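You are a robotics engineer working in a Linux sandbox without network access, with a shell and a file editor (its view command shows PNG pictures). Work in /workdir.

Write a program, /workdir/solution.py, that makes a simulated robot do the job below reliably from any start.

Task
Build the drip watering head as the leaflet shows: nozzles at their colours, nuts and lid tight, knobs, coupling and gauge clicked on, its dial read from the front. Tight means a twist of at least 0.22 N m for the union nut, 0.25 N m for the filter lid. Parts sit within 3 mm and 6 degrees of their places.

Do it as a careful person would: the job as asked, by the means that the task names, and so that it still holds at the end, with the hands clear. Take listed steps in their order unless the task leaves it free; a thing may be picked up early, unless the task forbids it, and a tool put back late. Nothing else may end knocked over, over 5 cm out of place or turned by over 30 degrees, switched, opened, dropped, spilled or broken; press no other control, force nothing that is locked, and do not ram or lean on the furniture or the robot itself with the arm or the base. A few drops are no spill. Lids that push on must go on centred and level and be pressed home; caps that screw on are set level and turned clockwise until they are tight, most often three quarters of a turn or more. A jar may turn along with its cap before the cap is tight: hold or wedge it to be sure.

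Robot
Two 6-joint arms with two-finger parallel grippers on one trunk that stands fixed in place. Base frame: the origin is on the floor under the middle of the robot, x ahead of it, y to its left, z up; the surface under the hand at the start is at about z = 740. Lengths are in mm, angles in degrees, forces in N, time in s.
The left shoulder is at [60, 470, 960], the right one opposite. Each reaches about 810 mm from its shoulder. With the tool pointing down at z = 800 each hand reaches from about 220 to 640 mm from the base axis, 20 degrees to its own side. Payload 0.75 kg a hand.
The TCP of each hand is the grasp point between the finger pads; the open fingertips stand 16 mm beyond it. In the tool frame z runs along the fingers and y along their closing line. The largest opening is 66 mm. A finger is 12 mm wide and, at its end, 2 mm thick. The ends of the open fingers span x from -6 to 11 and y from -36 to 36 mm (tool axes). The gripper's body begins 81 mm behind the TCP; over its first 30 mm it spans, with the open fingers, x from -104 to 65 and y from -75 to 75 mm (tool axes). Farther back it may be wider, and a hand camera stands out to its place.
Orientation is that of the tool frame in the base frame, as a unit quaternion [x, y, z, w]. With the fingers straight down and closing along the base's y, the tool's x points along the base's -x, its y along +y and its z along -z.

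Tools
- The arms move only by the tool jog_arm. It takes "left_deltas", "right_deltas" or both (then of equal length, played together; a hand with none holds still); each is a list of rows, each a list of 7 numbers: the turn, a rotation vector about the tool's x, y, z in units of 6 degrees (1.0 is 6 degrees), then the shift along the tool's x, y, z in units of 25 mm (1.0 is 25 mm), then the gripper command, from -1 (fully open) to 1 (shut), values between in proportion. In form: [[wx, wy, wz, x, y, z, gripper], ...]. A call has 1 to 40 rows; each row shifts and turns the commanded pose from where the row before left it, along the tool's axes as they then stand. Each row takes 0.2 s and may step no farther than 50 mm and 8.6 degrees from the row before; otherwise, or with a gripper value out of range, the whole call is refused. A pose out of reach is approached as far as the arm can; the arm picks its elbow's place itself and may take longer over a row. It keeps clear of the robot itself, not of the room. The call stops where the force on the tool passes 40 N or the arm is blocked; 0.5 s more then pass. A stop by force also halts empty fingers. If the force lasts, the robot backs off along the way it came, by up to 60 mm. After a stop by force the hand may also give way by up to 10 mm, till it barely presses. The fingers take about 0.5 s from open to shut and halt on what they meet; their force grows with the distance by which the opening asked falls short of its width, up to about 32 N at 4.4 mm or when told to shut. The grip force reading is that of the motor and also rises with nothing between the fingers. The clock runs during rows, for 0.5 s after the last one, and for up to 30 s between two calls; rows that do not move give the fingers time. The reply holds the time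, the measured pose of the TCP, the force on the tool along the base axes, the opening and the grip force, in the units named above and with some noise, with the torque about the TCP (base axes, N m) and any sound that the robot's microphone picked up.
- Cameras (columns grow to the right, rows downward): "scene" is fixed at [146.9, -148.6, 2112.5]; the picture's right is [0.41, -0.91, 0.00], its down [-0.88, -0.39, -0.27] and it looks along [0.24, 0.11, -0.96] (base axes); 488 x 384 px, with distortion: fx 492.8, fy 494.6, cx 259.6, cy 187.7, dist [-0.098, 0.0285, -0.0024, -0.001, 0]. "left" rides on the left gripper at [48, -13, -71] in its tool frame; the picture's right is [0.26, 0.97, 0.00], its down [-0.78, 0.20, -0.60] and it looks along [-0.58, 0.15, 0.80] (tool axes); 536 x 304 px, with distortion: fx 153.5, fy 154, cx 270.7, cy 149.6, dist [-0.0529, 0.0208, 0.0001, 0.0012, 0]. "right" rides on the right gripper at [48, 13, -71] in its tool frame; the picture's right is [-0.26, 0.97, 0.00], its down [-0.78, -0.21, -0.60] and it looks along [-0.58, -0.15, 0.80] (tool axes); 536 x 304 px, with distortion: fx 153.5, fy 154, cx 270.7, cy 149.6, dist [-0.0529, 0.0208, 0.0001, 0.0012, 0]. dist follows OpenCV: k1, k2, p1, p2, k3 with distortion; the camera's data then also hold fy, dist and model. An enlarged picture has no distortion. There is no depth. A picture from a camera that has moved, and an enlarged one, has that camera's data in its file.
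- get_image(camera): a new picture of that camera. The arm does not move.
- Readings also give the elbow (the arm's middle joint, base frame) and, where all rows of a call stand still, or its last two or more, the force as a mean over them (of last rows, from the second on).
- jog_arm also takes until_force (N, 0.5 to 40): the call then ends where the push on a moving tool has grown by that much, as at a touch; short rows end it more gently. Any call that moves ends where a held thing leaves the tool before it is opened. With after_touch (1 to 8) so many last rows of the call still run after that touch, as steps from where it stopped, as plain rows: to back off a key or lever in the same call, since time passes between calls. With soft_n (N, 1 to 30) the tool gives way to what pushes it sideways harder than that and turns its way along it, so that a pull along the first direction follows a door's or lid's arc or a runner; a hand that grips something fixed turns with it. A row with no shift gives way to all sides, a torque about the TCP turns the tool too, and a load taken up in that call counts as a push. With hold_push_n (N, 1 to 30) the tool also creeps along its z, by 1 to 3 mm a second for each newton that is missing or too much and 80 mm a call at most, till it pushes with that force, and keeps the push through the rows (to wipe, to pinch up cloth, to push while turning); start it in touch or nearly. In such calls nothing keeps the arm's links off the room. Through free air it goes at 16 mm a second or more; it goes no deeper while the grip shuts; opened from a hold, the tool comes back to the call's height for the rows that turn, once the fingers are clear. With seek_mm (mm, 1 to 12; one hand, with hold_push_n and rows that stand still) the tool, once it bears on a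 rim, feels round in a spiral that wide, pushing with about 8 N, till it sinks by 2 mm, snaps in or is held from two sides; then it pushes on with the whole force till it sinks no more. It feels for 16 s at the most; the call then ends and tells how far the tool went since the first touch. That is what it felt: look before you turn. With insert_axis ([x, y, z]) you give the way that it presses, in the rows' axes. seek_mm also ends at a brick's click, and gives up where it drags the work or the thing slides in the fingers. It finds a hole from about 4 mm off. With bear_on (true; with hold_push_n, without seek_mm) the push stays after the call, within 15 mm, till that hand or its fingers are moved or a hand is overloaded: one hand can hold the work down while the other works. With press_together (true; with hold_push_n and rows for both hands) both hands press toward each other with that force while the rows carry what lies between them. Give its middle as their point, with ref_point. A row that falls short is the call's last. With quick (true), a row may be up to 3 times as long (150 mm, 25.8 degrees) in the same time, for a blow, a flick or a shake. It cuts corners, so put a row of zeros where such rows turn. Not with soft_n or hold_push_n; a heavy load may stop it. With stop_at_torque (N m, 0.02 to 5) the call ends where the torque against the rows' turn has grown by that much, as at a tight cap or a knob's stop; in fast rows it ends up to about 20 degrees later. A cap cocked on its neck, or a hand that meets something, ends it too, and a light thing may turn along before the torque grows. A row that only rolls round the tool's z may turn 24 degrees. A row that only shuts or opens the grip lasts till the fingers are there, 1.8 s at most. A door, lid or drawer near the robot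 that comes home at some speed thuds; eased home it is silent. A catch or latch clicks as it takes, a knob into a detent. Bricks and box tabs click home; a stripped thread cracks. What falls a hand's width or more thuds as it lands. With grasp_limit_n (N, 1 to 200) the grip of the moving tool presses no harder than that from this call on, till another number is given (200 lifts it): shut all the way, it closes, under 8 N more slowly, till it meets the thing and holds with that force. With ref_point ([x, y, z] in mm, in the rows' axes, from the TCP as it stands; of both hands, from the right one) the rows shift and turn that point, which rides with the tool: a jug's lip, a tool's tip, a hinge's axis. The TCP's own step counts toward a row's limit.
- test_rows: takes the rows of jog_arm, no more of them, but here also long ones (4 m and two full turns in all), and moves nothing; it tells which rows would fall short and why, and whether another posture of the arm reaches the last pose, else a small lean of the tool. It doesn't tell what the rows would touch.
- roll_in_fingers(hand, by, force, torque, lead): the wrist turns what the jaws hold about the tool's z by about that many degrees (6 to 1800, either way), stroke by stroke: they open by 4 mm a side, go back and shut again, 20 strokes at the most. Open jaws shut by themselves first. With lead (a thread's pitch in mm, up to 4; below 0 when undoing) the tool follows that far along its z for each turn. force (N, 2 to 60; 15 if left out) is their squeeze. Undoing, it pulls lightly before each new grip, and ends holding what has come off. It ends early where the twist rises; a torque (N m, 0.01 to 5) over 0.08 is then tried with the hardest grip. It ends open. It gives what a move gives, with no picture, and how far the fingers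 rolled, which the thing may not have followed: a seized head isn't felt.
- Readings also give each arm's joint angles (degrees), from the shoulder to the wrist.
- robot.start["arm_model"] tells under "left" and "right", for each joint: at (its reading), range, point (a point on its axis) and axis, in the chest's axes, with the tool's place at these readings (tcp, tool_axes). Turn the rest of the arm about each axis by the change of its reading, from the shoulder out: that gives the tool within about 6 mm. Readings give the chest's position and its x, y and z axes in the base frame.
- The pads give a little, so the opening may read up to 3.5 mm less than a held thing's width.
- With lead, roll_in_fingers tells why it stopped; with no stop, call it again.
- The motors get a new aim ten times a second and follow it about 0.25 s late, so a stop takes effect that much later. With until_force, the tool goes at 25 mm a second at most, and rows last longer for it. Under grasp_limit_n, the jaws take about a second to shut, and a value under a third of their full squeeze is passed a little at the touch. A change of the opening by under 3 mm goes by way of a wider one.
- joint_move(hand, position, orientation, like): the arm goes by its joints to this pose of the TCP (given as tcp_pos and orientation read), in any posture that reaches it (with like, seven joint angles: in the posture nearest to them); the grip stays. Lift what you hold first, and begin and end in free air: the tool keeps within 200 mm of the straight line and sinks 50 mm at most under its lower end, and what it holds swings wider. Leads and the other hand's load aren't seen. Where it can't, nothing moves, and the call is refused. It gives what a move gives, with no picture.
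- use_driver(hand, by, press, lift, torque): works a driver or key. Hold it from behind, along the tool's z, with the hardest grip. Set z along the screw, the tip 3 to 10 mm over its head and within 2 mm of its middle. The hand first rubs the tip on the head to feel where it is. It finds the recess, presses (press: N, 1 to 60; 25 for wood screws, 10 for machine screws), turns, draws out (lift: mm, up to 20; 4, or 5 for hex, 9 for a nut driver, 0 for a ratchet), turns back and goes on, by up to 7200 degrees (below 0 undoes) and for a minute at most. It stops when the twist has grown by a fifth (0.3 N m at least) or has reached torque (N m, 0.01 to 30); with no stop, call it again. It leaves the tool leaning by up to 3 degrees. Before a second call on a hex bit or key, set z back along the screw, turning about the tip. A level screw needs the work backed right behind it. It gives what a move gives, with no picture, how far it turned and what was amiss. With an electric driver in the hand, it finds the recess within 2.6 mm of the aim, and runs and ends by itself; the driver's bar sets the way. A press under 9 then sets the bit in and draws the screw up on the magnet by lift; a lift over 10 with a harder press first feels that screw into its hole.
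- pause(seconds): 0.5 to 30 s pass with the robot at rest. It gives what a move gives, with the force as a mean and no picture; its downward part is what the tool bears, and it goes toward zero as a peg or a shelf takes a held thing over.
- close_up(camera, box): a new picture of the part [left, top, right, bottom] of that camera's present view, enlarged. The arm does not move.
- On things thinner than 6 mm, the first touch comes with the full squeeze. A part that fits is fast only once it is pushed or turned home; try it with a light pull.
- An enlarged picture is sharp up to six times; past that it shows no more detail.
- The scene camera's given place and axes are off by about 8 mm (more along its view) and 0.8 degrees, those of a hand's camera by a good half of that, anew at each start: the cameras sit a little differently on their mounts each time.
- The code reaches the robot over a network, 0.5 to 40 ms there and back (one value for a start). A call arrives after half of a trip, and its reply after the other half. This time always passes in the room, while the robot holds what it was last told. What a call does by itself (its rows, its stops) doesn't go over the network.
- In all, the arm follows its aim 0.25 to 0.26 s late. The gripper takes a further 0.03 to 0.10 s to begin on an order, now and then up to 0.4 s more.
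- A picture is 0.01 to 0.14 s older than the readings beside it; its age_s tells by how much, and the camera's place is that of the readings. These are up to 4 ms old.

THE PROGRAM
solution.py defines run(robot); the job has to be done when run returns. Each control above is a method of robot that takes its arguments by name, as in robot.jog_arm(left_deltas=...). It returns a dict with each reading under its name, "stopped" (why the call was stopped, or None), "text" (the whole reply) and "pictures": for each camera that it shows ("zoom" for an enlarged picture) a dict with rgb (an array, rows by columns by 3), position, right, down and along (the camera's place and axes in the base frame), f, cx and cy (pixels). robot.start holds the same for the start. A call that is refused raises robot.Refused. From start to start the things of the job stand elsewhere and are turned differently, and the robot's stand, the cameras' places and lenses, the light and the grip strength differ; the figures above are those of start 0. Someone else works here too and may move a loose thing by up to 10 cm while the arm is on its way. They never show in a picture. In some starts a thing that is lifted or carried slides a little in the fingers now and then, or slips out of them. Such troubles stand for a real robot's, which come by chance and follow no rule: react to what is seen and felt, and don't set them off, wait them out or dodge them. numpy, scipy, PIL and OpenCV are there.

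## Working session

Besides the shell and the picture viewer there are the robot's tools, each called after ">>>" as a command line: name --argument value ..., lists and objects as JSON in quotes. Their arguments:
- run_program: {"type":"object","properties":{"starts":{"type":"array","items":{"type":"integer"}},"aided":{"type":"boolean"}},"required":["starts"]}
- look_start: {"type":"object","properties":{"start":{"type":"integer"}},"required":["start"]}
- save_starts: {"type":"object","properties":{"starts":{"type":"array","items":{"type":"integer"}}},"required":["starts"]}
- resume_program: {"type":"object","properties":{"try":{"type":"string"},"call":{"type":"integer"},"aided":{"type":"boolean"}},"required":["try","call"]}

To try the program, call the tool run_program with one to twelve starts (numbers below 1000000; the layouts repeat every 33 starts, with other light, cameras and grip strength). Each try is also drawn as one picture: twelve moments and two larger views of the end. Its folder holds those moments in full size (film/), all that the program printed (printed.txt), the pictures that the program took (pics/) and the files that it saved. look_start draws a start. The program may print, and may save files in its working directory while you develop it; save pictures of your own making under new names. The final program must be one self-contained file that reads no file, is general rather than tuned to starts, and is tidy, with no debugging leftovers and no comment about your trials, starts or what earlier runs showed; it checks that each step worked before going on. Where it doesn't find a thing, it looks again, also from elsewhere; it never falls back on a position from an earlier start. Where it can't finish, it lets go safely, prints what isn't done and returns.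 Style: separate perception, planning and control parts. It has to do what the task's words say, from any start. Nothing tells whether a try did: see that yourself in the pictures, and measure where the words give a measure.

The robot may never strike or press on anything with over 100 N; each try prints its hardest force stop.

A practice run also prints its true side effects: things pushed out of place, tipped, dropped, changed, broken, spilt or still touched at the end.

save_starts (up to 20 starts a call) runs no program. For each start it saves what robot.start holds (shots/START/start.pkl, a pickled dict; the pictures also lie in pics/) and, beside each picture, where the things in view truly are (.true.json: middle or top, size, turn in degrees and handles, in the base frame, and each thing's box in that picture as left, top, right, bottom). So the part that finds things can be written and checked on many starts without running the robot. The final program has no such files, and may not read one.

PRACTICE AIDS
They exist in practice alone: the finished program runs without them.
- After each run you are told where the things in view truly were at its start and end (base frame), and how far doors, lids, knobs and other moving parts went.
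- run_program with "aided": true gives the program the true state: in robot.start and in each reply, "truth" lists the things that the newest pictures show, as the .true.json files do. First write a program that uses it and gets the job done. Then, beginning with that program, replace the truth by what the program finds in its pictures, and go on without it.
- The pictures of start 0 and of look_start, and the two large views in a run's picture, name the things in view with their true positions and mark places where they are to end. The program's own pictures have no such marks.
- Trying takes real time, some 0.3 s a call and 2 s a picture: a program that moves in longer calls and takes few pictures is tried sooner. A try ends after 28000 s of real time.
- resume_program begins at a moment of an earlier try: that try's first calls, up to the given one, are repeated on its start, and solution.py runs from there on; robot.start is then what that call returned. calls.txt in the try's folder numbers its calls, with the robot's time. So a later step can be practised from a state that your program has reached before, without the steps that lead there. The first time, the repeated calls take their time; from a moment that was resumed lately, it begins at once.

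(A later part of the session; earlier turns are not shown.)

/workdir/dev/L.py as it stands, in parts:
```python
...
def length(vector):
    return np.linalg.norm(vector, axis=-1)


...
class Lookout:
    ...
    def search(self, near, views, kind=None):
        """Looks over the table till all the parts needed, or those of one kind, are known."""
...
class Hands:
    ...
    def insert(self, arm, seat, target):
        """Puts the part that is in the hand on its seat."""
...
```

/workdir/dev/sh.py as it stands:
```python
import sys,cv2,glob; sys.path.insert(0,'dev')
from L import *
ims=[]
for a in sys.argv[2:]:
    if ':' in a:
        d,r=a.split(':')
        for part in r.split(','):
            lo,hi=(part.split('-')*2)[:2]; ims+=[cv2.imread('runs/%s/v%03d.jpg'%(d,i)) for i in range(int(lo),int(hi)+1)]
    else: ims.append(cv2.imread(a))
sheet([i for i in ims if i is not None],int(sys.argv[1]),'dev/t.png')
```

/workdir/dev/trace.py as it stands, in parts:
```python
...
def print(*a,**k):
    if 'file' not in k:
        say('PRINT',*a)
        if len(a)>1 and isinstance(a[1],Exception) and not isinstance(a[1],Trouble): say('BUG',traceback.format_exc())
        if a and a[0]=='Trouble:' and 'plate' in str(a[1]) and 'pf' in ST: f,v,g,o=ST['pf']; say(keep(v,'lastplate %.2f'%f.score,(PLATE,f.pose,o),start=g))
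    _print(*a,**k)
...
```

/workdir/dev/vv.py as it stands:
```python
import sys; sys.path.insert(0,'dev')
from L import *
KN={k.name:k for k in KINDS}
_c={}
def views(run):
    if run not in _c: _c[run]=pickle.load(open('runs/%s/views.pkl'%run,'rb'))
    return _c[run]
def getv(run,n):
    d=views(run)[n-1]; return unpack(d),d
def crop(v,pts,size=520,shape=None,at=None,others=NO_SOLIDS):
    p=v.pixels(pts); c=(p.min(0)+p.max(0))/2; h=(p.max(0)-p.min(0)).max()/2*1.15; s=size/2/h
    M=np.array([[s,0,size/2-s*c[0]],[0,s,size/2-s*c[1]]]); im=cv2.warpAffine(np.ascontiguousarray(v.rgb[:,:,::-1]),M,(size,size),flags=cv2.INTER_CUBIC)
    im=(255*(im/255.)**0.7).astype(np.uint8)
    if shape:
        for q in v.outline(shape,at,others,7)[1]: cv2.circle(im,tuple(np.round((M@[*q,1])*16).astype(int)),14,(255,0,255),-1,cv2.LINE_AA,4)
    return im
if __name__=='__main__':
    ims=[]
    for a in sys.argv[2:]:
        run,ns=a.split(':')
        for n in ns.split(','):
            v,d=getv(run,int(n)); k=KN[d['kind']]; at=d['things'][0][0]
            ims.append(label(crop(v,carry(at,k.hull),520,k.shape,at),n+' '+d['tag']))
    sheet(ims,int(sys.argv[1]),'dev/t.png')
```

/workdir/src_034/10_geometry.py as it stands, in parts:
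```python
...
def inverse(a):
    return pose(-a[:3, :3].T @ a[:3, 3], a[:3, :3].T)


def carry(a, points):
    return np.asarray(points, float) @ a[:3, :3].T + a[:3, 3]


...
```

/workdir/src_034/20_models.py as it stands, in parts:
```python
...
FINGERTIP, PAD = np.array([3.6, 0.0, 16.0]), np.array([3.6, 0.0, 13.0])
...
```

```bash
cd /workdir; grep -h -A22 '===== hose' runs/03[2-4]_start*/log.txt | grep 'approach hose\|lower\|PRESS\|pressed\|PRINT' | cut -c1-420 | head -90
```

```text
 425.7  approach hose coupling [ 541. -266.  774.] right pitch 30 cost 5.5 to [390. 110. 789.]
 471.2   lower True 62.4(0.4,-0.3) 58.6(-0.5,0.5) 58.3(0.2,0.3) 57.7(0.1,0.5)F3/15 54.3(-3.3,0.2)F6/8 51.3(-2.6,0.2)F3/16 51.9(1.2,0.2) 51.3(-0.6,0.4)F3/6 51.1(-0.9,0.4)F6/15 50.3(-1.7,0.2)F9/15 50.1(-1.6,0.2)F9/13
 539.0  approach hose coupling [ 537. -371.  773.] right pitch 10 cost 0.4 to [376.  21. 789.]
 584.8   lower True 60.6(-1.0,-0.1) 58.9(-0.7,0.1) 58.3(-0.4,-0.0) 58.0(-0.6,0.0)F3/4 52.4(-2.1,0.1)F6/5 51.9(-1.7,0.1)F3/9 51.8(-1.7,0.0)F6/11 49.9(-1.3,-0.2)F9/14 49.1(-1.0,-0.2)F9/14 49.0(-0.9,-0.2)F9/18 48.9(-1.0,-0.1)F12/12 49.0(-0.9,-0.2)F15/12 48.7(-1.5,-0.2)F18/14 44.1(-2.3,-0.5)F21/26
 521.1  approach hose coupling [ 541. -265.  775.] right pitch 30 cost 5.2 to [375. 115. 789.]
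 571.5   lower True 66.2(-0.2,1.5) 64.6(0.4,-1.1) 61.4(0.5,0.7) 58.6(-0.2,0.1) 57.9(0.6,0.1) 57.4(0.5,0.2)F3/15 54.7(-3.5,0.3)F6/8 51.4(-1.5,0.1)F3/14 51.3(0.0,0.1) 51.3(0.0,0.0)F3/22 50.6(-0.3,0.0)F6/21 49.9(-1.6,-0.1)F9/17 49.6(-1.8,-0.1)F12/21 48.8(-2.8,0.1)F15/17 48.6(-3.1,0.0)F18/23 48.0(-3.7,-0.3)F21/26 47.8(-4.2,-0.3)F24/31
 575.8  PRESS None
 599.7  pressed True 81.9(-1.5,-2.2)F0/13 81.3(-0.3,-1.8)F0/12 78.4(-0.8,-2.2)F3/21
 572.7  approach hose coupling [ 550. -266.  772.] right pitch 30 cost 6.0 to [402. 108. 789.]
 586.5 PRINT Trouble: the hose coupling is not seen any more
 601.1  approach hose coupling [ 548. -267.  772.] right pitch 30 cost 5.9 to [402. 107. 789.]
 624.8  approach hose coupling [ 559. -177.  774.] right pitch 30 cost 5.1 to [402. 107. 789.]
 669.9   lower True 62.9(-0.7,1.1) 59.1(-0.4,0.2) 57.2(0.2,0.3) 56.5(1.2,0.3) 56.3(0.6,0.3)F3/18 53.3(-2.7,0.0)F6/13 51.2(-1.9,0.2)F3/18 51.1(-1.7,0.2)F3/10 50.9(-1.7,0.1)F6/11 50.7(-1.8,0.4)F9/19 50.2(-2.1,0.4)F12/18 49.6(-2.4,0.5)F15/20 49.4(-2.5,0.6)F18/20 49.2(-2.8,0.5)F21/27 48.9(-3.7,0.7)F24/24
 478.2  approach hose coupling [ 536. -213.  777.] right pitch 25 cost 2.6 to [454.  30. 789.]
 531.2   lower True 65.9(-0.2,-0.3) 65.8(-0.1,-0.4) 64.3(-1.5,-0.4)F3/7 63.4(-1.8,-0.3)F3/4 57.3(-3.2,0.7)F3/15 56.4(-0.7,0.5) 56.4(-0.3,0.6) 55.2(-0.2,0.6)F3/10 55.0(-0.9,0.6)F3/7 54.6(-1.8,1.0)F6/4 50.8(-3.1,0.8)F9/12 50.1(-1.6,0.8)F6/10 49.8(-1.7,0.8)F9/19 49.3(-2.6,0.7)F12/12 49.0(-3.1,0.8)F15/17 48.7(-3.5,0.9)F18/25 48.3(-3.8,0.7)F21/26 48.2(-3.9,0.7)F24/29
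 535.7  PRESS None
 577.0  pressed False 95.0(-10.6,1.2)F0/18 94.8(-11.2,2.2)F0/22 94.7(-11.1,2.5)F0/25 94.8(-11.3,2.5)F0/24 94.3(-12.0,3.7)F0/26 94.3(-12.0,3.7)F3/30 94.1(-12.1,3.5)F6/31 92.4(-12.6,3.1)F9/33 91.2(-12.1,1.8)F12/34 88.9(-11.8,0.0)F15/36
 577.0  PRESS None
 427.8  approach hose coupling [ 512. -290.  776.] right pitch 10 cost 0.7 to [457. -31. 789.]
 475.4   lower True 64.6(-2.0,0.4) 61.9(-1.8,0.3) 61.0(-1.5,0.3) 58.7(-0.9,0.4) 58.5(-0.9,0.4) 57.9(-1.0,0.5)F3/11 55.2(-2.5,0.4)F6/4 55.2(-2.5,0.4)F3/8 54.5(-2.3,0.0)F6/4 50.9(-2.9,0.1)F9/13 50.7(-2.4,0.3)F6/16 49.7(-2.6,-0.0)F9/15 49.4(-2.6,0.2)F9/5 49.4(-2.7,0.0)F12/12 49.0(-2.5,0.1)F15/21 44.7(-2.4,0.1)F18/19
 426.1  approach hose coupling [ 545. -382.  775.] right pitch 5 cost 0.1 to [248.  54. 789.]
 447.0 PRINT Trouble: the fingers closed to 29 mm on the hose coupling
 458.5  approach hose coupling [ 546. -382.  772.] right pitch 5 cost 0.1 to [249.  54. 789.]
 498.2   lower False 65.0(0.1,-1.4) 65.5(0.9,-2.9) 64.1(-0.5,-2.2)F3/2 64.3(-0.4,-2.3)F3/6 64.1(-0.8,-2.3)F6/14 64.0(-0.5,-2.4)F9/15
 522.8   lower True 66.8(0.4,-1.5) 62.9(0.7,0.1) 62.1(1.7,0.5) 58.4(1.0,0.7) 58.2(1.0,0.7) 58.1(0.9,0.7)F3/11 54.5(-0.8,0.8)F6/15 52.2(-0.5,0.6)F3/15 52.0(-0.4,0.8)F3/14 51.0(-0.4,0.8)F6/10 50.6(-0.2,0.9)F6/18 50.2(-0.1,0.8)F9/14 46.5(-0.4,0.9)F12/19
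 648.6  approach hose coupling [ 555. -269.  775.] right pitch 0 cost 0.0 to [271. -38. 789.]
 695.5   lower True 65.8(0.1,0.5) 62.9(-0.2,0.5) 59.4(-1.1,0.4) 59.2(0.6,0.7) 56.7(-1.0,0.5)F3/3 55.2(-0.5,0.5)F3/12 55.3(-0.6,0.5)F3/3 55.2(-0.4,0.4)F6/7 53.5(-0.7,0.6)F9/8 49.0(-0.6,0.4)F9/8 48.9(-0.6,0.4)F6/3 48.0(-0.5,0.5)F9/8 47.5(-0.6,0.5)F9/14 47.5(-0.5,0.4)F12/11 46.8(-0.6,0.6)F15/17 43.5(-0.9,0.3)F18/19
 497.2  approach hose coupling [ 547. -265.  774.] right pitch 30 cost 8.7 to [377. 138. 789.]
 544.5   lower True 67.7(0.0,-0.6) 62.8(-1.6,-0.4) 61.9(-0.5,-0.2) 58.6(0.3,0.5) 58.4(0.3,0.5) 57.9(0.2,0.4)F3/10 54.9(-1.7,0.7)F6/21 52.6(-1.7,0.8)F3/9 50.8(-1.0,0.8)F3/16 50.8(-0.9,0.8)F3/24 50.3(-0.9,0.8)F6/22 50.2(-1.4,0.9)F9/15 49.2(-2.1,0.8)F12/14 49.2(-2.4,0.8)F12/12 49.0(-2.6,0.9)F15/19 48.9(-2.7,0.9)F18/19
 548.9  PRESS None
 579.5  pressed False 94.5(-1.0,8.5)F0/26 94.5(-0.9,8.6)F0/24 94.4(-0.9,8.6)F0/24 94.4(-0.9,8.7)F0/23 93.6(-0.0,9.7)F0/33 93.5(-0.1,9.9)F3/35
 439.5  approach hose coupling [ 582. -220.  772.] right pitch 10 cost 0.8 to [414.   6. 789.]
 496.8   lower True 68.2(0.5,0.8) 65.1(-1.1,2.1) 60.3(0.2,1.0) 60.0(-0.5,1.3) 59.8(-0.5,1.3)F3/1 58.8(-1.0,0.9)F6/4 57.8(-1.3,0.6)F6/9 57.6(-1.4,0.5)F6/6 55.6(-1.8,0.5)F9/12 55.6(-1.8,0.5)F9/16 51.2(-3.3,0.6)F12/13 50.4(-1.8,0.3)F9/12 49.4(-1.8,0.3)F12/13 49.2(-1.9,0.4)F12/12 49.0(-2.0,0.3)F15/16 48.1(-2.1,0.1)F18/16 46.0(-1.7,0.3)F18/17 44.6(-1.5,0.2)F18/23
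 398.8  approach hose coupling [ 543. -266.  773.] right pitch 5 cost 0.3 to [328.  22. 855.]
 337.7  approach hose coupling [ 515. -352.  775.] right pitch 0 cost 0.0 to [ 375. -117.  859.]
 519.5  approach hose coupling [ 536. -215.  776.] right pitch 15 cost 0.9 to [338.  54. 854.]
 338.9  approach hose coupling [ 534. -367.  775.] right pitch 0 cost 0.0 to [ 222. -104.  852.]
 430.7  approach hose coupling [ 512. -290.  774.] right pitch 0 cost 0.0 to [286. -63. 848.]
 578.4  approach hose coupling [ 540. -352.  777.] right pitch 0 cost 0.0 to [437. -94. 789.]
 623.3   lower True 64.9(-1.3,-0.1) 61.6(0.5,-0.2) 61.2(0.3,0.1) 60.9(0.5,0.3)F3/7 59.9(-0.5,0.5)F6/0 56.0(-1.4,0.6)F6/8 55.8(-1.3,0.7)F3/6 50.8(-1.2,0.6)F6/8 50.7(-1.2,0.7)F3/6 49.6(-0.9,0.6)F6/13 49.6(-0.9,0.7)F6/10 48.6(-0.9,0.6)F9/15 48.4(-0.9,0.6)F9/15 48.2(-0.6,0.5)F12/12 44.3(-0.8,0.9)F15/19
 614.0  approach hose coupling [ 542. -263.  775.] right pitch 30 cost 5.1 to [372. 115. 789.]
 669.7   lower False 65.3(-1.7,2.1) 62.7(-1.0,1.5) 60.0(-0.6,0.4) 58.7(-0.7,-0.1) 58.1(-0.5,-0.2) 57.9(-0.6,-0.1)F3/6 57.5(-1.0,-0.0)F6/5 54.6(-4.2,0.2)F9/10 51.2(-2.9,0.1)F6/10 50.7(-1.2,0.2)F3/6 50.8(-1.7,0.2)F6/10 50.7(-2.4,-0.0)F9/14 50.0(-2.8,-0.1)F12/17 49.8(-3.3,-0.0)F15/25 49.2(-4.0,0.2)F18/20 48.9(-4.2,0.1)F21/27 48.7(-4.6,-0.0)F24/28
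 685.2   lower False 64.3(-0.2,3.1) 63.6(-0.0,2.9) 63.3(-0.1,2.8)F3/13 63.4(-3.9,3.1)F6/22
 695.8   lower False 65.9(0.6,-0.9)
 729.9 PRINT Trouble: stopped in row 4 (right hand): the force on the tool passed its limit at 40 N (the readings are from after the stop); the commanded pose is now the measured one
 765.4  approach hose coupling [ 295. -159.  765.] right pitch 30 cost 5.3 to [371. 115. 789.]
 818.4   lower True 65.3(0.6,-0.4) 63.1(-0.3,-0.2) 60.5(0.4,0.3) 58.8(0.4,0.0) 58.6(0.5,-0.0) 57.8(-1.2,0.1)F3/5 51.8(-2.5,0.0)F6/10 51.8(-2.2,0.0)F3/4 51.6(-1.4,-0.2)F6/5 50.0(-1.7,0.1)F9/14 49.8(-1.7,0.1)F9/18 49.2(-1.6,-0.1)F12/19 48.9(-1.9,-0.1)F15/18 48.4(-2.6,-0.0)F18/15 47.9(-3.5,-0.1)F21/15 47.5(-4.0,-0.1)F24/25
 822.8  PRESS None
 847.3  pressed True 83.4(0.8,-0.1)F0/5 82.2(0.5,-0.2)F0/14 81.6(0.9,-0.1)F0/4 80.7(2.1,-0.1)F3/11 80.4(2.1,-0.1)F6/14 78.1(1.5,-0.5)F9/18
 547.8  approach hose coupling [ 531. -265.  771.] right pitch 30 cost 5.3 to [373. 117. 789.]
 597.3   lower True 60.3(-0.1,0.3) 58.1(0.1,0.3) 56.6(0.3,0.3) 56.5(0.5,0.2) 56.8(0.1,0.2)F3/14 51.6(-3.0,0.4)F6/7 51.2(-0.6,0.3)F3/9 50.5(-0.5,0.4)F6/17 49.2(-0.8,0.2)F9/19 49.2(-0.9,0.3)F9/14 49.3(-0.9,0.2)F12/14 48.7(-1.9,0.3)F15/20 48.5(-2.4,0.2)F18/16 48.0(-3.3,0.4)F21/20 47.4(-4.0,0.2)F24/19
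 601.9  PRESS None
 629.6  pressed True 81.7(0.7,-0.5)F0/6 80.9(2.1,0.2)F0/7 80.5(2.4,0.3)F3/13 80.5(2.1,0.1)F6/14 78.1(1.9,-0.3)F9/14
 404.9  approach hose coupling [ 556. -268.  773.] right pitch 0 cost 0.0 to [272. -41. 789.]
 435.7 PRINT Trouble: dropped
 463.3  approach hose coupling [ 522. -216.  772.] right pitch 0 cost 0.0 to [272. -40. 789.]
 511.9   lower True 64.1(-2.4,1.4) 60.8(-1.8,1.2) 60.0(-0.8,0.8) 58.2(-0.9,-0.2)F3/8 55.6(-1.6,-0.3)F3/6 55.2(-1.0,-0.3) 55.0(-1.1,-0.4)F3/2 54.6(-1.1,-0.4)F6/7 53.2(-1.2,-0.5)F9/6 48.7(-1.9,-0.6)F9/9 48.2(-0.1,-0.3)F6/8 48.2(-0.0,-0.2)F9/7 48.0(-0.0,-0.3)F12/11 47.2(-0.3,-0.4)F15/14 42.9(-1.2,-0.6)F15/17
 468.6  approach hose coupling [ 563. -253.  773.] right pitch 30 cost 4.7 to [374. 112. 789.]
 517.9   lower False 64.6(0.4,2.1) 63.4(0.3,2.6) 62.8(1.4,1.9) 62.0(-0.3,0.7)F3/8 59.4(-0.2,0.3)F3/7 58.3(0.2,0.3) 58.0(0.7,0.2) 57.8(0.6,0.2)F3/6 57.4(-0.3,0.0)F6/6 56.8(-1.6,0.1)F9/4 53.6(-4.6,0.2)F12/7
 529.7 PRINT Trouble: the right hand cannot reach [373. 115. 840.]
 565.9  approach hose coupling [ 296. -160.  765.] right pitch 30 cost 5.3 to [374. 114. 789.]
 618.1   lower True 65.2(-0.7,0.0) 61.2(-0.3,-0.2) 58.6(-0.0,0.1) 58.4(0.4,0.2) 56.9(0.2,0.3)F3/15 56.9(0.1,0.3)F3/7 56.3(-0.6,0.2)F6/18 51.3(-2.9,0.4)F9/13 51.2(-2.6,0.4)F6/15 49.9(-2.1,0.4)F9/18 49.9(-2.1,0.4)F9/16 49.6(-2.0,0.3)F12/18 49.4(-2.1,0.3)F15/17 49.1(-2.2,0.2)F18/22 48.7(-2.9,0.4)F21/33
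 623.0  PRESS None
 648.1  pressed True 84.5(-1.6,-0.9)F0/4 82.3(-0.7,-0.0)F0/3 81.3(1.4,-0.2)F0/11 81.0(1.7,-0.1)F3/16 79.4(0.7,-0.6)F6/13 77.5(0.6,-0.7)F9/13
2295.4  approach hose coupling [ 524. -277.  774.] right pitch 30 cost 5.7 to [382. 117. 789.]
2333.5   lower False 66.6(1.0,1.3) 66.7(1.5,0.1) 66.5(2.2,-0.1) 65.8(2.9,-0.2)
2346.6   lower False 66.4(0.7,-0.1) 66.3(1.0,1.7) 64.8(1.1,0.7) 64.2(0.3,-0.4) 63.5(-1.4,0.3)F3/4 62.6(-2.1,0.3)F6/2 56.2(-4.6,-0.1)F6/19
2356.2 PRINT Trouble: the right hand cannot reach [383. 119. 842.]
2391.4  approach hose coupling [ 296. -161.  766.] right pitch 30 cost 5.9 to [383. 117. 789.]
2440.0   lower False 64.3(0.3,-0.0) 61.0(-0.7,-0.1) 58.8(-0.5,0.2) 58.8(-0.4,0.2) 56.4(-1.1,0.1)F3/5 52.5(-1.8,-0.0)F3/14 51.8(-0.5,-0.0) 51.4(-0.1,-0.1)F3/7 51.1(-0.3,0.0)F6/5 50.4(-1.1,0.0)F9/8 50.0(-1.7,0.0)F12/16 49.0(-2.0,0.1)F15/17 47.9(-3.1,-0.0)F15/21 47.8(-3.0,-0.0)F15/19 47.1(-3.7,-0.0)F18/29 46.0(-5.8,-0.1)F21/27
2469.3   lower True 59.2(-1.5,-0.1) 58.8(-0.3,-0.1) 58.2(-0.6,-0.0)F3/15 54.5(-4.1,-0.0)F6/17 51.3(-2.6,0.0)F3/22 50.7(0.4,-0.1) 50.6(0.1,-0.1)F3/4 50.4(-0.8,-0.2)F6/5 50.2(-1.1,-0.2)F9/19 49.2(-2.2,-0.4)F12/14 49.2(-2.3,-0.3)F12/13 46.8(-2.3,-0.2)F15/24 46.2(-2.6,-0.1)F15/20 45.6(-3.0,-0.3)F18/16
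 553.9  approach hose coupling [ 538. -215.  774.] right pitch 0 cost 0.9 to [295. -80. 740.]
 601.1  approach hose coupling [295. -80. 766.] left pitch 10 cost 0.8 to [395. 159. 789.]
 627.7 PRINT Trouble: stopped in row 13 (left hand): the held thing left the tool; the commanded pose is now the measured one
 653.2  approach hose coupling [298. -72. 767.] left pitch 10 cost 0.5 to [394. 159. 789.]
 709.8   lower True 64.9(-2.5,-0.0) 62.5(-1.5,-0.2) 59.9(-1.1,-0.3) 57.8(-0.7,-0.4) 56.9(-0.6,-0.3) 55.9(-0.6,-0.5) 55.1(-0.8,-0.3) 55.0(-0.7,-0.3)F3/2 55.0(-0.8,-0.3)F6/3 54.6(-1.0,-0.4)F9/9 53.8(-2.1,-0.3)F12/8 50.7(-4.0,-0.2)F15/16 48.8(-3.1,-0.3)F12/15 48.6(-2.8,-0.4)F12/14 47.8(-2.8,-0.3)F15/19 47.5(-2.7,-0.4)F18/22 44.7(-2.4,-0.5)F21/22
1412.0  approach hose coupling [ 586. -296.  777.] right pitch 30 cost 5.9 to [402. 110. 789.]
1451.8   lower False 65.7(-0.2,-0.2) 61.6(-0.6,0.3) 58.4(-0.7,-0.2) 57.1(-0.3,-0.2) 56.8(0.1,-0.4) 56.7(0.0,-0.3)F3/5 56.3(-0.9,-0.7)F6/5 53.3(-4.4,-0.9)F9/8
1461.0 PRINT Trouble: the right hand cannot reach [401. 110. 846.]
1496.9  approach hose coupling [ 295. -160.  764.] right pitch 30 cost 6.9 to [401. 114. 789.]
1547.3   lower True 67.5(2.0,2.5) 63.3(0.2,1.1) 60.2(0.2,0.5) 59.8(0.7,0.2) 59.4(0.5,-0.1)F3/1 58.0(-2.0,-0.3)F6/4 53.5(-3.0,-0.6)F6/8 51.5(-2.1,-0.7)F3/21 51.0(-0.5,-0.6)F3/21 50.8(-0.7,-0.7)F6/19 49.9(-1.7,-0.8)F9/23 49.8(-1.8,-0.7)F9/21 49.5(-2.5,-1.1)F12/15 49.2(-2.7,-1.3)F15/25 48.9(-3.0,-1.2)F18/19 48.6(-3.5,-1.3)F21/24
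1551.7  PRESS None
1577.7  pressed True 93.4(1.7,2.6)F0/16 92.6(1.8,2.3)F0/15 92.1(1.8,2.1)F0/15 91.7(1.7,2.3)F0/14 90.8(2.4,2.9)F0/20
 566.1  approach hose coupling [ 545. -261.  775.] right pitch 30 cost 7.0 to [380. 128. 789.]
 599.2 PRINT Trouble: dropped
 628.2  approach hose coupling [ 554. -120.  757.] right pitch -50 cost 29.7 to [ 335. -200.  740.]
 665.5  approach hose coupling [ 335. -200.  765.] right pitch 30 cost 7.5 to [381. 128. 789.]
1099.6  approach hose coupling [ 544. -265.  774.] right pitch 30 cost 5.5 to [389. 110. 789.]
1154.7   lower True 68.2(0.8,0.2) 68.0(0.7,0.4) 67.4(2.5,0.8) 60.8(-0.6,-0.1) 58.6(0.2,0.4) 58.4(0.5,0.3) 58.3(0.3,0.3)F3/3 57.2(-1.2,0.3)F6/5 55.8(-1.4,0.3)F6/11 51.6(-2.2,0.4)F6/17 51.1(-1.0,0.4)F3/10 50.6(-0.9,0.4)F6/16 49.7(-0.9,0.3)F9/17 49.7(-1.0,0.4)F9/12 49.6(-1.2,0.5)F12/21 48.9(-2.3,0.6)F15/19 47.8(-3.0,0.3)F18/20 47.4(-2.9,0.3)F18/22 47.1(-3.2,0.3)F21/29 46.6(-3.6,0.4)F24/25
```

```bash
cd /workdir; export OMP_NUM_THREADS=1 OPENBLAS_NUM_THREADS=1; cat > dev/s1.py <<'E'
import sys,glob,re; sys.path.insert(0,'dev')
from L import *
from collections import defaultdict
R=defaultdict(list)
for f in sorted(sum([glob.glob('runs/%s_start*/log.txt'%r) for r in sys.argv[1:]],[])):
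    if '034_start227' in f: continue
    cur=None
    for l in open(f):
        m=re.search(r'approach (.*?) \[.*\] (left|right) pitch (-?\d+) cost (\S+) to \[(.*)\]',l)
        if m:
            t=np.array(m[5].split(),float); cur=dict(kind=m[1].split()[-1],pitch=int(m[3]),reach=length(t[:2]-(60,470 if m[2]=='left' else -470)),low=[],snap=False,press=0,tr=0,f=f[5:-8],cost=float(m[4]))
        elif cur is None: continue
        elif ' insert' in l: R[cur['kind']].append(cur)
        elif ' lower ' in l: cur['low'].append('True' in l)
        elif 'PRESS' in l: cur['press']+=1
        elif 'PRINT' in l and 'dropped' not in l: cur['tr']+=1
        elif '=====' in l: cur=None
for k,rs in R.items():
    print('##',k)
    G=defaultdict(list)
    for r in rs:
        if r['low']: G[r['pitch'],int(r['reach']//40*40)].append(r)
    for key in sorted(G): g=G[key]; print('  pitch %d reach %d n=%d first-ok %d pecks %d press %d trouble %d'%(*key,len(g),sum(r['low'][0] for r in g),sum(len(r['low'])-1 for r in g),sum(r['press']>0 for r in g),sum(r['tr'] for r in g))) if key[0]>=15 or any(len(r['low'])>1 or r['press'] or r['tr'] for r in g) else None
    print('  all',len([r for r in rs if r['low']]))
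E
python3 dev/s1.py 031 032 033 034
```

```text
## screen
  pitch 0 reach 520 n=8 first-ok 7 pecks 2 press 0 trouble 0
  pitch 15 reach 520 n=1 first-ok 0 pecks 1 press 0 trouble 0
  pitch 15 reach 560 n=6 first-ok 5 pecks 1 press 0 trouble 0
  pitch 15 reach 600 n=1 first-ok 1 pecks 0 press 0 trouble 0
  pitch 25 reach 640 n=1 first-ok 1 pecks 0 press 0 trouble 0
  pitch 35 reach 560 n=1 first-ok 1 pecks 0 press 0 trouble 0
  all 25
## gasket
  pitch 0 reach 440 n=1 first-ok 1 pecks 0 press 1 trouble 0
  pitch 0 reach 520 n=5 first-ok 5 pecks 0 press 1 trouble 1
  pitch 5 reach 560 n=3 first-ok 3 pecks 0 press 1 trouble 0
  pitch 10 reach 560 n=8 first-ok 8 pecks 0 press 1 trouble 1
  pitch 10 reach 600 n=3 first-ok 3 pecks 0 press 0 trouble 1
  pitch 15 reach 600 n=3 first-ok 3 pecks 0 press 1 trouble 0
  pitch 20 reach 640 n=1 first-ok 1 pecks 0 press 0 trouble 0
  all 25
## lid
  pitch 10 reach 560 n=2 first-ok 1 pecks 1 press 0 trouble 0
  pitch 15 reach 560 n=6 first-ok 5 pecks 1 press 0 trouble 0
  pitch 15 reach 600 n=14 first-ok 4 pecks 90 press 0 trouble 25
  pitch 20 reach 560 n=2 first-ok 2 pecks 0 press 0 trouble 0
  pitch 20 reach 600 n=1 first-ok 1 pecks 0 press 0 trouble 0
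  pitch 25 reach 640 n=1 first-ok 0 pecks 1 press 0 trouble 0
  all 32
## coupling
  pitch 5 reach 520 n=3 first-ok 2 pecks 1 press 0 trouble 0
  pitch 20 reach 600 n=1 first-ok 1 pecks 0 press 1 trouble 0
  pitch 25 reach 600 n=1 first-ok 1 pecks 0 press 1 trouble 0
  pitch 30 reach 640 n=12 first-ok 8 pecks 5 press 6 trouble 4
  pitch 30 reach 680 n=1 first-ok 1 pecks 0 press 1 trouble 0
  all 25
## gauge
  pitch 15 reach 440 n=1 first-ok 1 pecks 0 press 0 trouble 0
  pitch 15 reach 520 n=2 first-ok 2 pecks 0 press 0 trouble 0
  pitch 15 reach 600 n=2 first-ok 2 pecks 0 press 0 trouble 0
  pitch 20 reach 520 n=7 first-ok 7 pecks 0 press 0 trouble 0
  pitch 20 reach 600 n=1 first-ok 1 pecks 0 press 0 trouble 0
  pitch 25 reach 480 n=1 first-ok 1 pecks 0 press 0 trouble 0
  pitch 25 reach 520 n=1 first-ok 1 pecks 0 press 0 trouble 0
  pitch 25 reach 560 n=1 first-ok 1 pecks 0 press 0 trouble 0
  pitch 30 reach 640 n=1 first-ok 1 pecks 0 press 0 trouble 0
  all 22
## knob
  pitch 15 reach 400 n=3 first-ok 2 pecks 1 press 1 trouble 0
  pitch 15 reach 480 n=9 first-ok 9 pecks 0 press 0 trouble 0
  pitch 15 reach 520 n=4 first-ok 4 pecks 0 press 1 trouble 0
  pitch 15 reach 560 n=3 first-ok 3 pecks 0 press 0 trouble 0
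  pitch 20 reach 400 n=2 first-ok 2 pecks 0 press 0 trouble 0
  pitch 20 reach 440 n=2 first-ok 2 pecks 0 press 0 trouble 0
  pitch 20 reach 480 n=3 first-ok 3 pecks 0 press 0 trouble 0
  pitch 20 reach 560 n=4 first-ok 4 pecks 0 press 0 trouble 0
  pitch 25 reach 440 n=2 first-ok 2 pecks 0 press 0 trouble 0
  pitch 25 reach 520 n=2 first-ok 1 pecks 1 press 0 trouble 1
  pitch 25 reach 560 n=1 first-ok 1 pecks 0 press 0 trouble 0
  pitch 25 reach 600 n=1 first-ok 1 pecks 0 press 0 trouble 0
  pitch 30 reach 480 n=1 first-ok 1 pecks 0 press 0 trouble 0
  pitch 30 reach 640 n=1 first-ok 1 pecks 0 press 0 trouble 0
  all 63
## seal
  pitch 10 reach 560 n=3 first-ok 2 pecks 7 press 0 trouble 0
  pitch 15 reach 400 n=1 first-ok 1 pecks 0 press 0 trouble 0
  pitch 15 reach 560 n=1 first-ok 1 pecks 0 press 0 trouble 0
  pitch 20 reach 600 n=1 first-ok 1 pecks 0 press 0 trouble 0
  pitch 20 reach 640 n=1 first-ok 1 pecks 0 press 1 trouble 0
  all 63
## nozzle
  pitch 0 reach 400 n=11 first-ok 9 pecks 2 press 0 trouble 0
  pitch 0 reach 440 n=13 first-ok 8 pecks 5 press 0 trouble 0
  pitch 0 reach 480 n=10 first-ok 5 pecks 5 press 0 trouble 0
  pitch 0 reach 520 n=13 first-ok 11 pecks 2 press 0 trouble 0
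  pitch 5 reach 560 n=6 first-ok 5 pecks 1 press 0 trouble 0
  pitch 10 reach 560 n=3 first-ok 1 pecks 3 press 0 trouble 0
  pitch 15 reach 560 n=1 first-ok 1 pecks 0 press 0 trouble 0
  pitch 20 reach 360 n=1 first-ok 0 pecks 3 press 0 trouble 0
  pitch 20 reach 600 n=1 first-ok 1 pecks 0 press 0 trouble 0
  pitch 25 reach 640 n=1 first-ok 0 pecks 9 press 0 trouble 1
  all 64
## nut
  pitch 0 reach 440 n=12 first-ok 11 pecks 1 press 0 trouble 0
  pitch 0 reach 520 n=10 first-ok 9 pecks 1 press 0 trouble 0
  pitch 10 reach 560 n=3 first-ok 2 pecks 1 press 0 trouble 0
  pitch 15 reach 560 n=1 first-ok 1 pecks 0 press 0 trouble 0
  pitch 20 reach 560 n=1 first-ok 1 pecks 0 press 0 trouble 0
  pitch 20 reach 600 n=2 first-ok 2 pecks 0 press 0 trouble 0
  pitch 25 reach 440 n=1 first-ok 1 pecks 0 press 0 trouble 0
  all 63
```

```bash
cd /workdir; export OMP_NUM_THREADS=1 OPENBLAS_NUM_THREADS=1; python3 dev/s1.py 033 034 | sed -n '/lid/,/gauge/p;/nozzle/,/nut/p'; grep -c 'lid does not go on' runs/03[1-4]*/log.txt | grep -v ':0'; grep -h 'PRINT' runs/03[34]*/log.txt | sed 's/^ *[0-9.]* //; s/\[.*\]//; s/row [0-9]*//' | sort | uniq -c | sort -rn | head -40
```

```text
## lid
  pitch 15 reach 560 n=3 first-ok 2 pecks 1 press 0 trouble 0
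  pitch 15 reach 600 n=3 first-ok 3 pecks 0 press 0 trouble 0
  pitch 25 reach 640 n=1 first-ok 0 pecks 1 press 0 trouble 0
  all 9
## coupling
  pitch 30 reach 640 n=9 first-ok 5 pecks 5 press 4 trouble 4
  all 12
## gauge
## nozzle
  pitch 0 reach 400 n=6 first-ok 5 pecks 1 press 0 trouble 0
  pitch 0 reach 440 n=4 first-ok 2 pecks 2 press 0 trouble 0
  pitch 0 reach 480 n=4 first-ok 1 pecks 3 press 0 trouble 0
  pitch 0 reach 520 n=6 first-ok 5 pecks 1 press 0 trouble 0
  all 27
## nut
runs/031_start122/log.txt:10
     29 PRINT Trouble: dropped
     11 PRINT Trouble: no way to take the valve knob at 
      9 PRINT Trouble: no way to take the union nut at 
      6 PRINT Trouble: stopped in  (left hand): the force on the tool passed its limit at 40 N (the readings are from after the stop); the commanded pose is now the measured one
      6 PRINT Trouble: no way to take the rubber seal at 
      4 PRINT Trouble: the fingers closed to 18 mm on the red nozzle
      4 PRINT Trouble: the filter screen does not go on
      4 PRINT Trouble: stopped in  (right hand): the held thing left the tool; the commanded pose is now the measured one
      3 PRINT Trouble: the valve knob is not seen any more
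      3 PRINT Trouble: the valve knob is not fast
      3 PRINT Trouble: the right hand cannot reach 
      3 PRINT Trouble: the fingers closed to 18 mm on the yellow nozzle
      3 PRINT Trouble: the fingers closed to 18 mm on the blue nozzle
      3 PRINT Trouble: stopped in  (right hand): the force on the tool passed its limit at 40 N (the readings are from after the stop); the commanded pose is now the measured one
      2 PRINT Trouble: stopped in  (left hand): the held thing left the tool; the commanded pose is now the measured one
      2 PRINT Trouble: no pressure gauge is to be found
      1 PRINT Trouble: the union nut is not seen in its place
      1 PRINT Trouble: the fingers closed to 31 mm on the union nut
      1 PRINT Trouble: the fingers closed to 23 mm on the valve knob
      1 PRINT Trouble: the fingers closed to 17 mm on the yellow nozzle
      1 PRINT Trouble: the fingers closed to 17 mm on the blue nozzle
      1 PRINT Trouble: the fingers closed to 0 mm on the union nut
      1 PRINT Trouble: the fingers closed to 0 mm on the filter lid
      1 PRINT Trouble: the fingers closed to 0 mm on the filter gasket
      1 PRINT Trouble: the filter screen is not seen between the fingers
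      1 PRINT Trouble: the filter lid is not seen in its place
      1 PRINT Trouble: the filter lid is not fast
      1 PRINT Trouble: stopped in  (left hand): the force on the tool passed its limit at 48 N (the readings are from after the stop); the commanded pose is now the measured one
      1 PRINT Trouble: no way to take the pressure gauge at 
```

```bash
cd /workdir; export OMP_NUM_THREADS=1 OPENBLAS_NUM_THREADS=1; grep -B4 -A12 'knob is not seen any more' runs/034_start22[289]/log.txt | cut -c1-220 | grep -v 'plate\|find_parts'
```

```text
runs/034_start222/log.txt- 682.8 ===== valve knob -78.0 call 438 real 735
runs/034_start222/log.txt- 682.8  approach valve knob [625. 264. 755.] left pitch 15 cost 0.9 to [309. 110. 791.]
runs/034_start222/log.txt- 691.7   part valve knob 0.83 at [623.4 263.9 747.9] tilt 0 d [-1.4  0.3  1.5] v111
runs/034_start222/log.txt- 693.9   part valve knob 0.00 at [628.5 274.2 756.3] tilt 0 d [ 5.  10.4  8.4] v112
runs/034_start222/log.txt: 693.9 PRINT Trouble: the valve knob is not seen any more
runs/034_start222/log.txt- 693.9 RECOVER call 443 
runs/034_start222/log.txt- 693.9    left [627. 282. 785.] 45.6 v113
runs/034_start222/log.txt- 705.0 ===== valve knob -78.0 call 451 real 765
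runs/034_start222/log.txt- 705.0  approach valve knob [623. 264. 757.] left pitch 10 cost 0.9 to [311. 108. 791.]
runs/034_start222/log.txt- 710.7   part valve knob 0.93 at [626.3 240.8 747.3] tilt 0 d [  2.9 -23.1  -0.6] v115
runs/034_start222/log.txt- 710.7  approach valve knob [626. 241. 756.] left pitch 15 cost 1.0 to [311. 108. 791.]
runs/034_start222/log.txt- 713.0   part valve knob 0.89 at [625.8 241.3 747.9] tilt 1 d [-0.4  0.5  0.7] v116
runs/034_start222/log.txt- 715.0   part valve knob 0.87 at [626.  241.2 748.2] tilt 1 d [ 0.2 -0.1  0.3] v117
runs/034_start222/log.txt- 719.8   settle [ 1.2 -0.6 -1.8  0.1 -0.3  0.1]
runs/034_start222/log.txt- 721.7   sunk [-2.1  1.3 -4.   0.3  0.8  0. ]
runs/034_start222/log.txt- 722.6   closed 25.6 30.5
--
runs/034_start228/log.txt- 791.0 ===== valve knob -78.0 call 512 real 861
runs/034_start228/log.txt- 791.0  approach valve knob [652. 282. 756.] left pitch 20 cost 1.9 to [315. 127. 791.]
runs/034_start228/log.txt- 800.0   part valve knob 0.92 at [650.9 280.1 747.8] tilt 1 d [-1.5 -2.   0.8] v120
runs/034_start228/log.txt- 802.2   part valve knob 0.15 at [645.6 277.2 740.9] tilt 1 d [-5.3 -2.9 -6.9] v121
runs/034_start228/log.txt: 802.2 PRINT Trouble: the valve knob is not seen any more
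runs/034_start228/log.txt- 802.2 RECOVER call 517 
runs/034_start228/log.txt- 802.2    left [648. 291. 783.] 45.9 v122
runs/034_start228/log.txt- 813.4 ===== valve knob -78.0 call 525 real 887
runs/034_start228/log.txt- 813.4  approach valve knob [651. 280. 757.] left pitch 15 cost 1.6 to [317. 126. 791.]
runs/034_start228/log.txt- 819.1   part valve knob 0.92 at [659.1 267.8 747.5] tilt 1 d [  8.2 -12.3  -0.3] v124
runs/034_start228/log.txt- 819.1  approach valve knob [659. 268. 757.] left pitch 20 cost 2.1 to [317. 126. 791.]
runs/034_start228/log.txt- 821.4   part valve knob 0.90 at [659.4 267.7 747.2] tilt 1 d [ 0.3 -0.1 -0.3] v125
runs/034_start228/log.txt- 823.2   part valve knob 0.93 at [659.3 267.9 747.5] tilt 1 d [-0.1  0.2  0.3] v126
runs/034_start228/log.txt- 829.1   sunk [-2.3  0.4 -0.  -0.2  0.3 -0.1]
runs/034_start228/log.txt- 830.2   closed 27.1 28.9
runs/034_start228/log.txt- 833.4   held 0.97 129 change [-0.5  0.3 -1.1  0.2 -0.2 -0.1] gap 27.1 v127
--
runs/034_start229/log.txt-1376.2 ===== valve knob -78.0 call 677 real 1595
runs/034_start229/log.txt-1376.2  approach valve knob [660. 247. 756.] left pitch 20 cost 2.9 to [325. 116. 791.]
runs/034_start229/log.txt-1385.0   part valve knob 0.90 at [659.5 247.8 748.5] tilt 0 d [-0.8  0.5  1.9] v236
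runs/034_start229/log.txt-1387.0   part valve knob 0.00 at [678.6 253.3 736.5] tilt 0 d [ 19.1   5.5 -12.1] v237
runs/034_start229/log.txt:1387.0 PRINT Trouble: the valve knob is not seen any more
runs/034_start229/log.txt-1387.0 RECOVER call 682 
runs/034_start229/log.txt-1387.0    left [659. 263. 783.] 45.8 v238
runs/034_start229/log.txt-1398.1 ===== valve knob -78.0 call 690 real 1616
runs/034_start229/log.txt-1398.1  approach valve knob [659. 248. 758.] left pitch 20 cost 2.6 to [327. 115. 791.]
runs/034_start229/log.txt-1403.4   part valve knob 0.92 at [666.9 223.3 748. ] tilt 0 d [  7.4 -24.5  -0.6] v240
runs/034_start229/log.txt-1403.4  approach valve knob [667. 223. 757.] left pitch 25 cost 4.1 to [327. 115. 791.]
runs/034_start229/log.txt-1405.7   part valve knob 0.87 at [666.9 224.2 748.2] tilt 1 d [-0.   0.9  0.2] v241
runs/034_start229/log.txt-1407.6   part valve knob 0.91 at [666.8 224.  748.4] tilt 1 d [-0.1 -0.2  0.2] v242
runs/034_start229/log.txt-1415.2   sunk [-0.7 -0.1 -1.9  0.1  0.1 -0.1]
runs/034_start229/log.txt-1416.1   closed 26.7 33.1
runs/034_start229/log.txt-1419.3   held 0.97 134 change [-0.   0.3 -0.  -0.2 -0.5  0.1] gap 26.7 v243
```

```bash
cd /workdir; export OMP_NUM_THREADS=1 OPENBLAS_NUM_THREADS=1; python3 dev/sh.py 3 034_start222:111-113 034_start228:120-122 034_start229:236-238; grep -i 'side effect\|moved\|someone' runs/034_start222/*.txt | head
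```

```text
(no output)
```

View /workdir/dev/t.png

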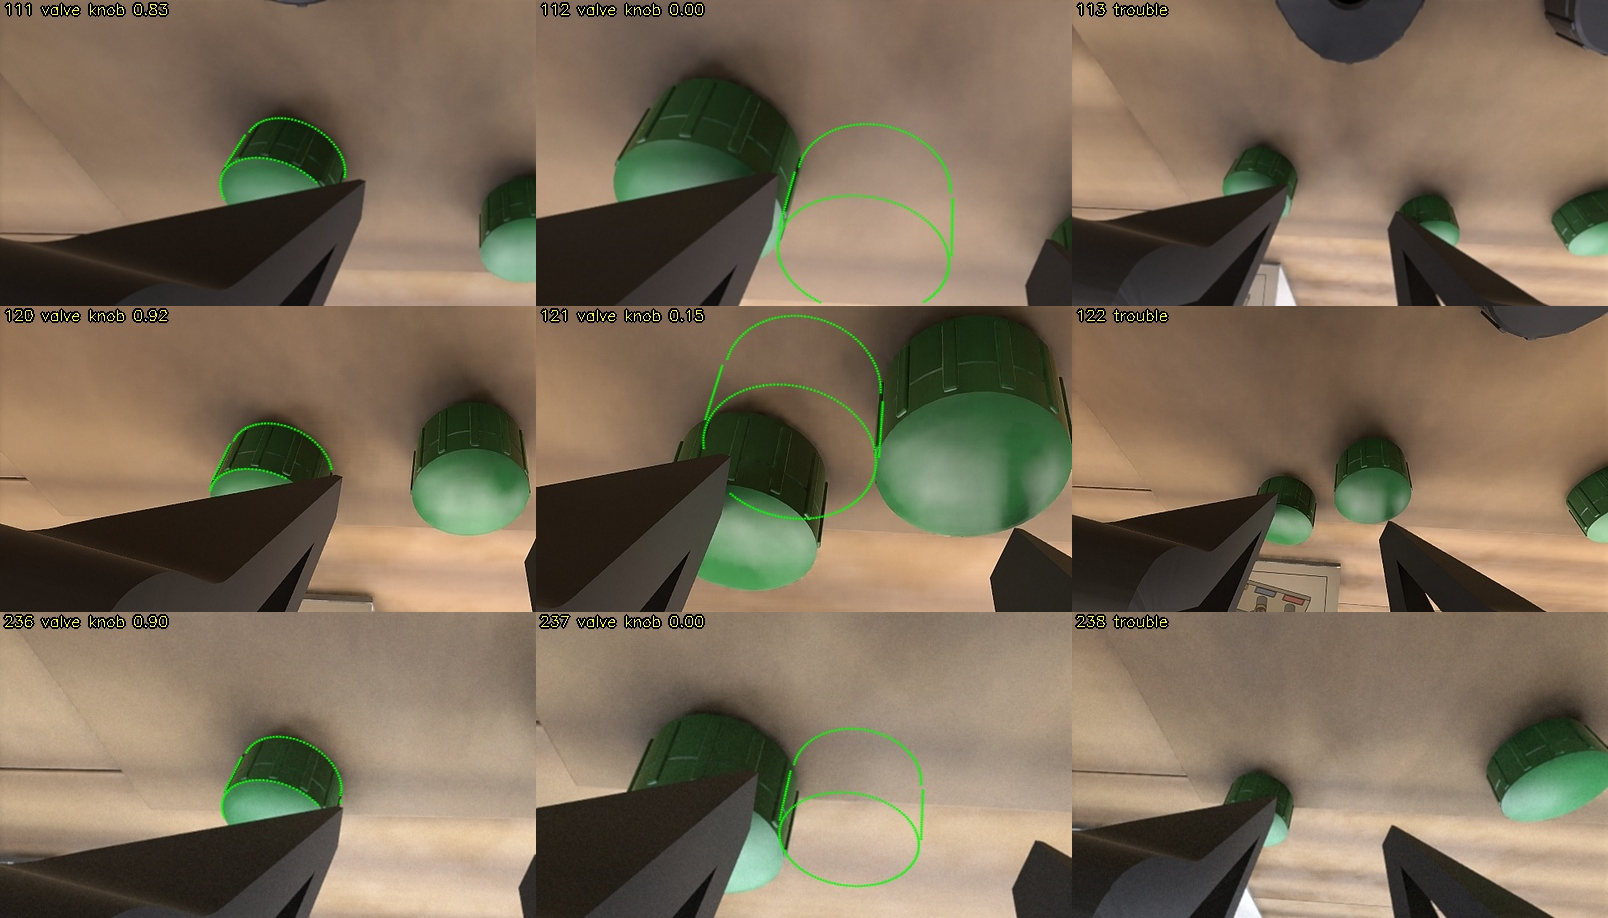

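```bash
cd /workdir; export OMP_NUM_THREADS=1 OPENBLAS_NUM_THREADS=1; cat > dev/tmp.py <<'E'
from vv import *
for run,ns in (('034_start222',(111,112,113,115,116,117)),('034_start228',(120,121,122,124,125,126)),('034_start229',(236,237,238,240,241,242))):
    for n in ns:
        v,d=getv(run,n); T=v.tool
        print(run,n,d['tag'],'tip',carry(T,FINGERTIP).round(),'z',T[:3,2].round(2),'y',T[:3,1].round(2),'gap',v.gap, 'part in tool',carry(inverse(T),d['things'][0][0][:3,3]).round() if d['things'] else '')
E
python3 dev/tmp.py; sed -n '438,452p' runs/034_start222/calls.txt | cut -c1-300
```

```text
034_start222 111 valve knob 0.83 tip [620. 312. 776.] z [ 0.25 -0.03 -0.97] y [0.25 0.97 0.04] gap 46.0 part in tool [ -5. -47.  45.]
034_start222 112 valve knob 0.00 tip [628. 282. 768.] z [ 0.26 -0.06 -0.96] y [0.24 0.97 0.01] gap 45.6 part in tool [ 4. -7. 28.]
034_start222 113 trouble tip [628. 282. 768.] z [ 0.26 -0.06 -0.96] y [0.24 0.97 0.01] gap 45.6 part in tool 
034_start222 115 valve knob 0.93 tip [605. 292. 808.] z [ 0.17 -0.05 -0.98] y [ 0.25  0.97 -0.01] gap 45.6 part in tool [-18. -43.  82.]
034_start222 116 valve knob 0.89 tip [624. 246. 805.] z [ 0.26 -0.06 -0.96] y [0.25 0.97 0.  ] gap 45.6 part in tool [16. -4. 72.]
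034_start222 117 valve knob 0.87 tip [625. 244. 772.] z [ 0.26 -0.06 -0.96] y [0.25 0.97 0.01] gap 45.6 part in tool [ 9. -3. 39.]
034_start228 120 valve knob 0.92 tip [642. 325. 776.] z [ 0.32 -0.05 -0.95] y [0.26 0.96 0.03] gap 45.9 part in tool [ -7. -42.  47.]
034_start228 121 valve knob 0.15 tip [650. 291. 767.] z [ 0.33 -0.08 -0.94] y [0.26 0.97 0.01] gap 45.9 part in tool [ 13. -14.  40.]
034_start228 122 trouble tip [650. 291. 767.] z [ 0.33 -0.08 -0.94] y [0.26 0.97 0.01] gap 45.9 part in tool 
034_start228 124 valve knob 0.92 tip [635. 309. 807.] z [ 0.25 -0.07 -0.97] y [ 0.25  0.97 -0.  ] gap 45.9 part in tool [-14. -34.  82.]
034_start228 125 valve knob 0.90 tip [653. 272. 802.] z [ 0.34 -0.09 -0.94] y [0.26 0.97 0.01] gap 45.9 part in tool [16. -3. 69.]
034_start228 126 valve knob 0.93 tip [659. 269. 773.] z [ 0.34 -0.09 -0.94] y [0.25 0.97 0.  ] gap 45.9 part in tool [11. -1. 41.]
034_start229 236 valve knob 0.90 tip [655. 291. 779.] z [ 0.32 -0.05 -0.94] y [0.25 0.97 0.03] gap 46.1 part in tool [ -1. -41.  48.]
034_start229 237 valve knob 0.00 tip [661. 263. 767.] z [ 0.34 -0.08 -0.94] y [0.24 0.97 0.01] gap 45.8 part in tool [-4. -5. 51.]
034_start229 238 trouble tip [661. 263. 767.] z [ 0.34 -0.08 -0.94] y [0.24 0.97 0.01] gap 45.8 part in tool 
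034_start229 240 valve knob 0.92 tip [647. 274. 804.] z [ 0.33 -0.08 -0.94] y [0.25 0.97 0.  ] gap 45.8 part in tool [ -7. -45.  79.]
034_start229 241 valve knob 0.87 tip [663. 228. 804.] z [ 0.41 -0.1  -0.91] y [0.26 0.97 0.  ] gap 45.8 part in tool [23. -3. 68.]
034_start229 242 valve knob 0.91 tip [668. 226. 771.] z [ 0.42 -0.1  -0.9 ] y [0.25 0.97 0.  ] gap 45.8 part in tool [14. -2. 36.]
438 682.8 s close_up
439 687.5 s jog_arm
440 691.7 s jog_arm
441 691.7 s close_up
442 693.9 s jog_arm
443 694.0 s close_up
444 694.1 s close_up
445 695.0 s jog_arm
446 695.9 s jog_arm
447 698.7 s jog_arm
448 699.6 s jog_arm
449 700.5 s jog_arm
450 705.0 s jog_arm
451 705.0 s close_up
452 710.7 s jog_arm
```

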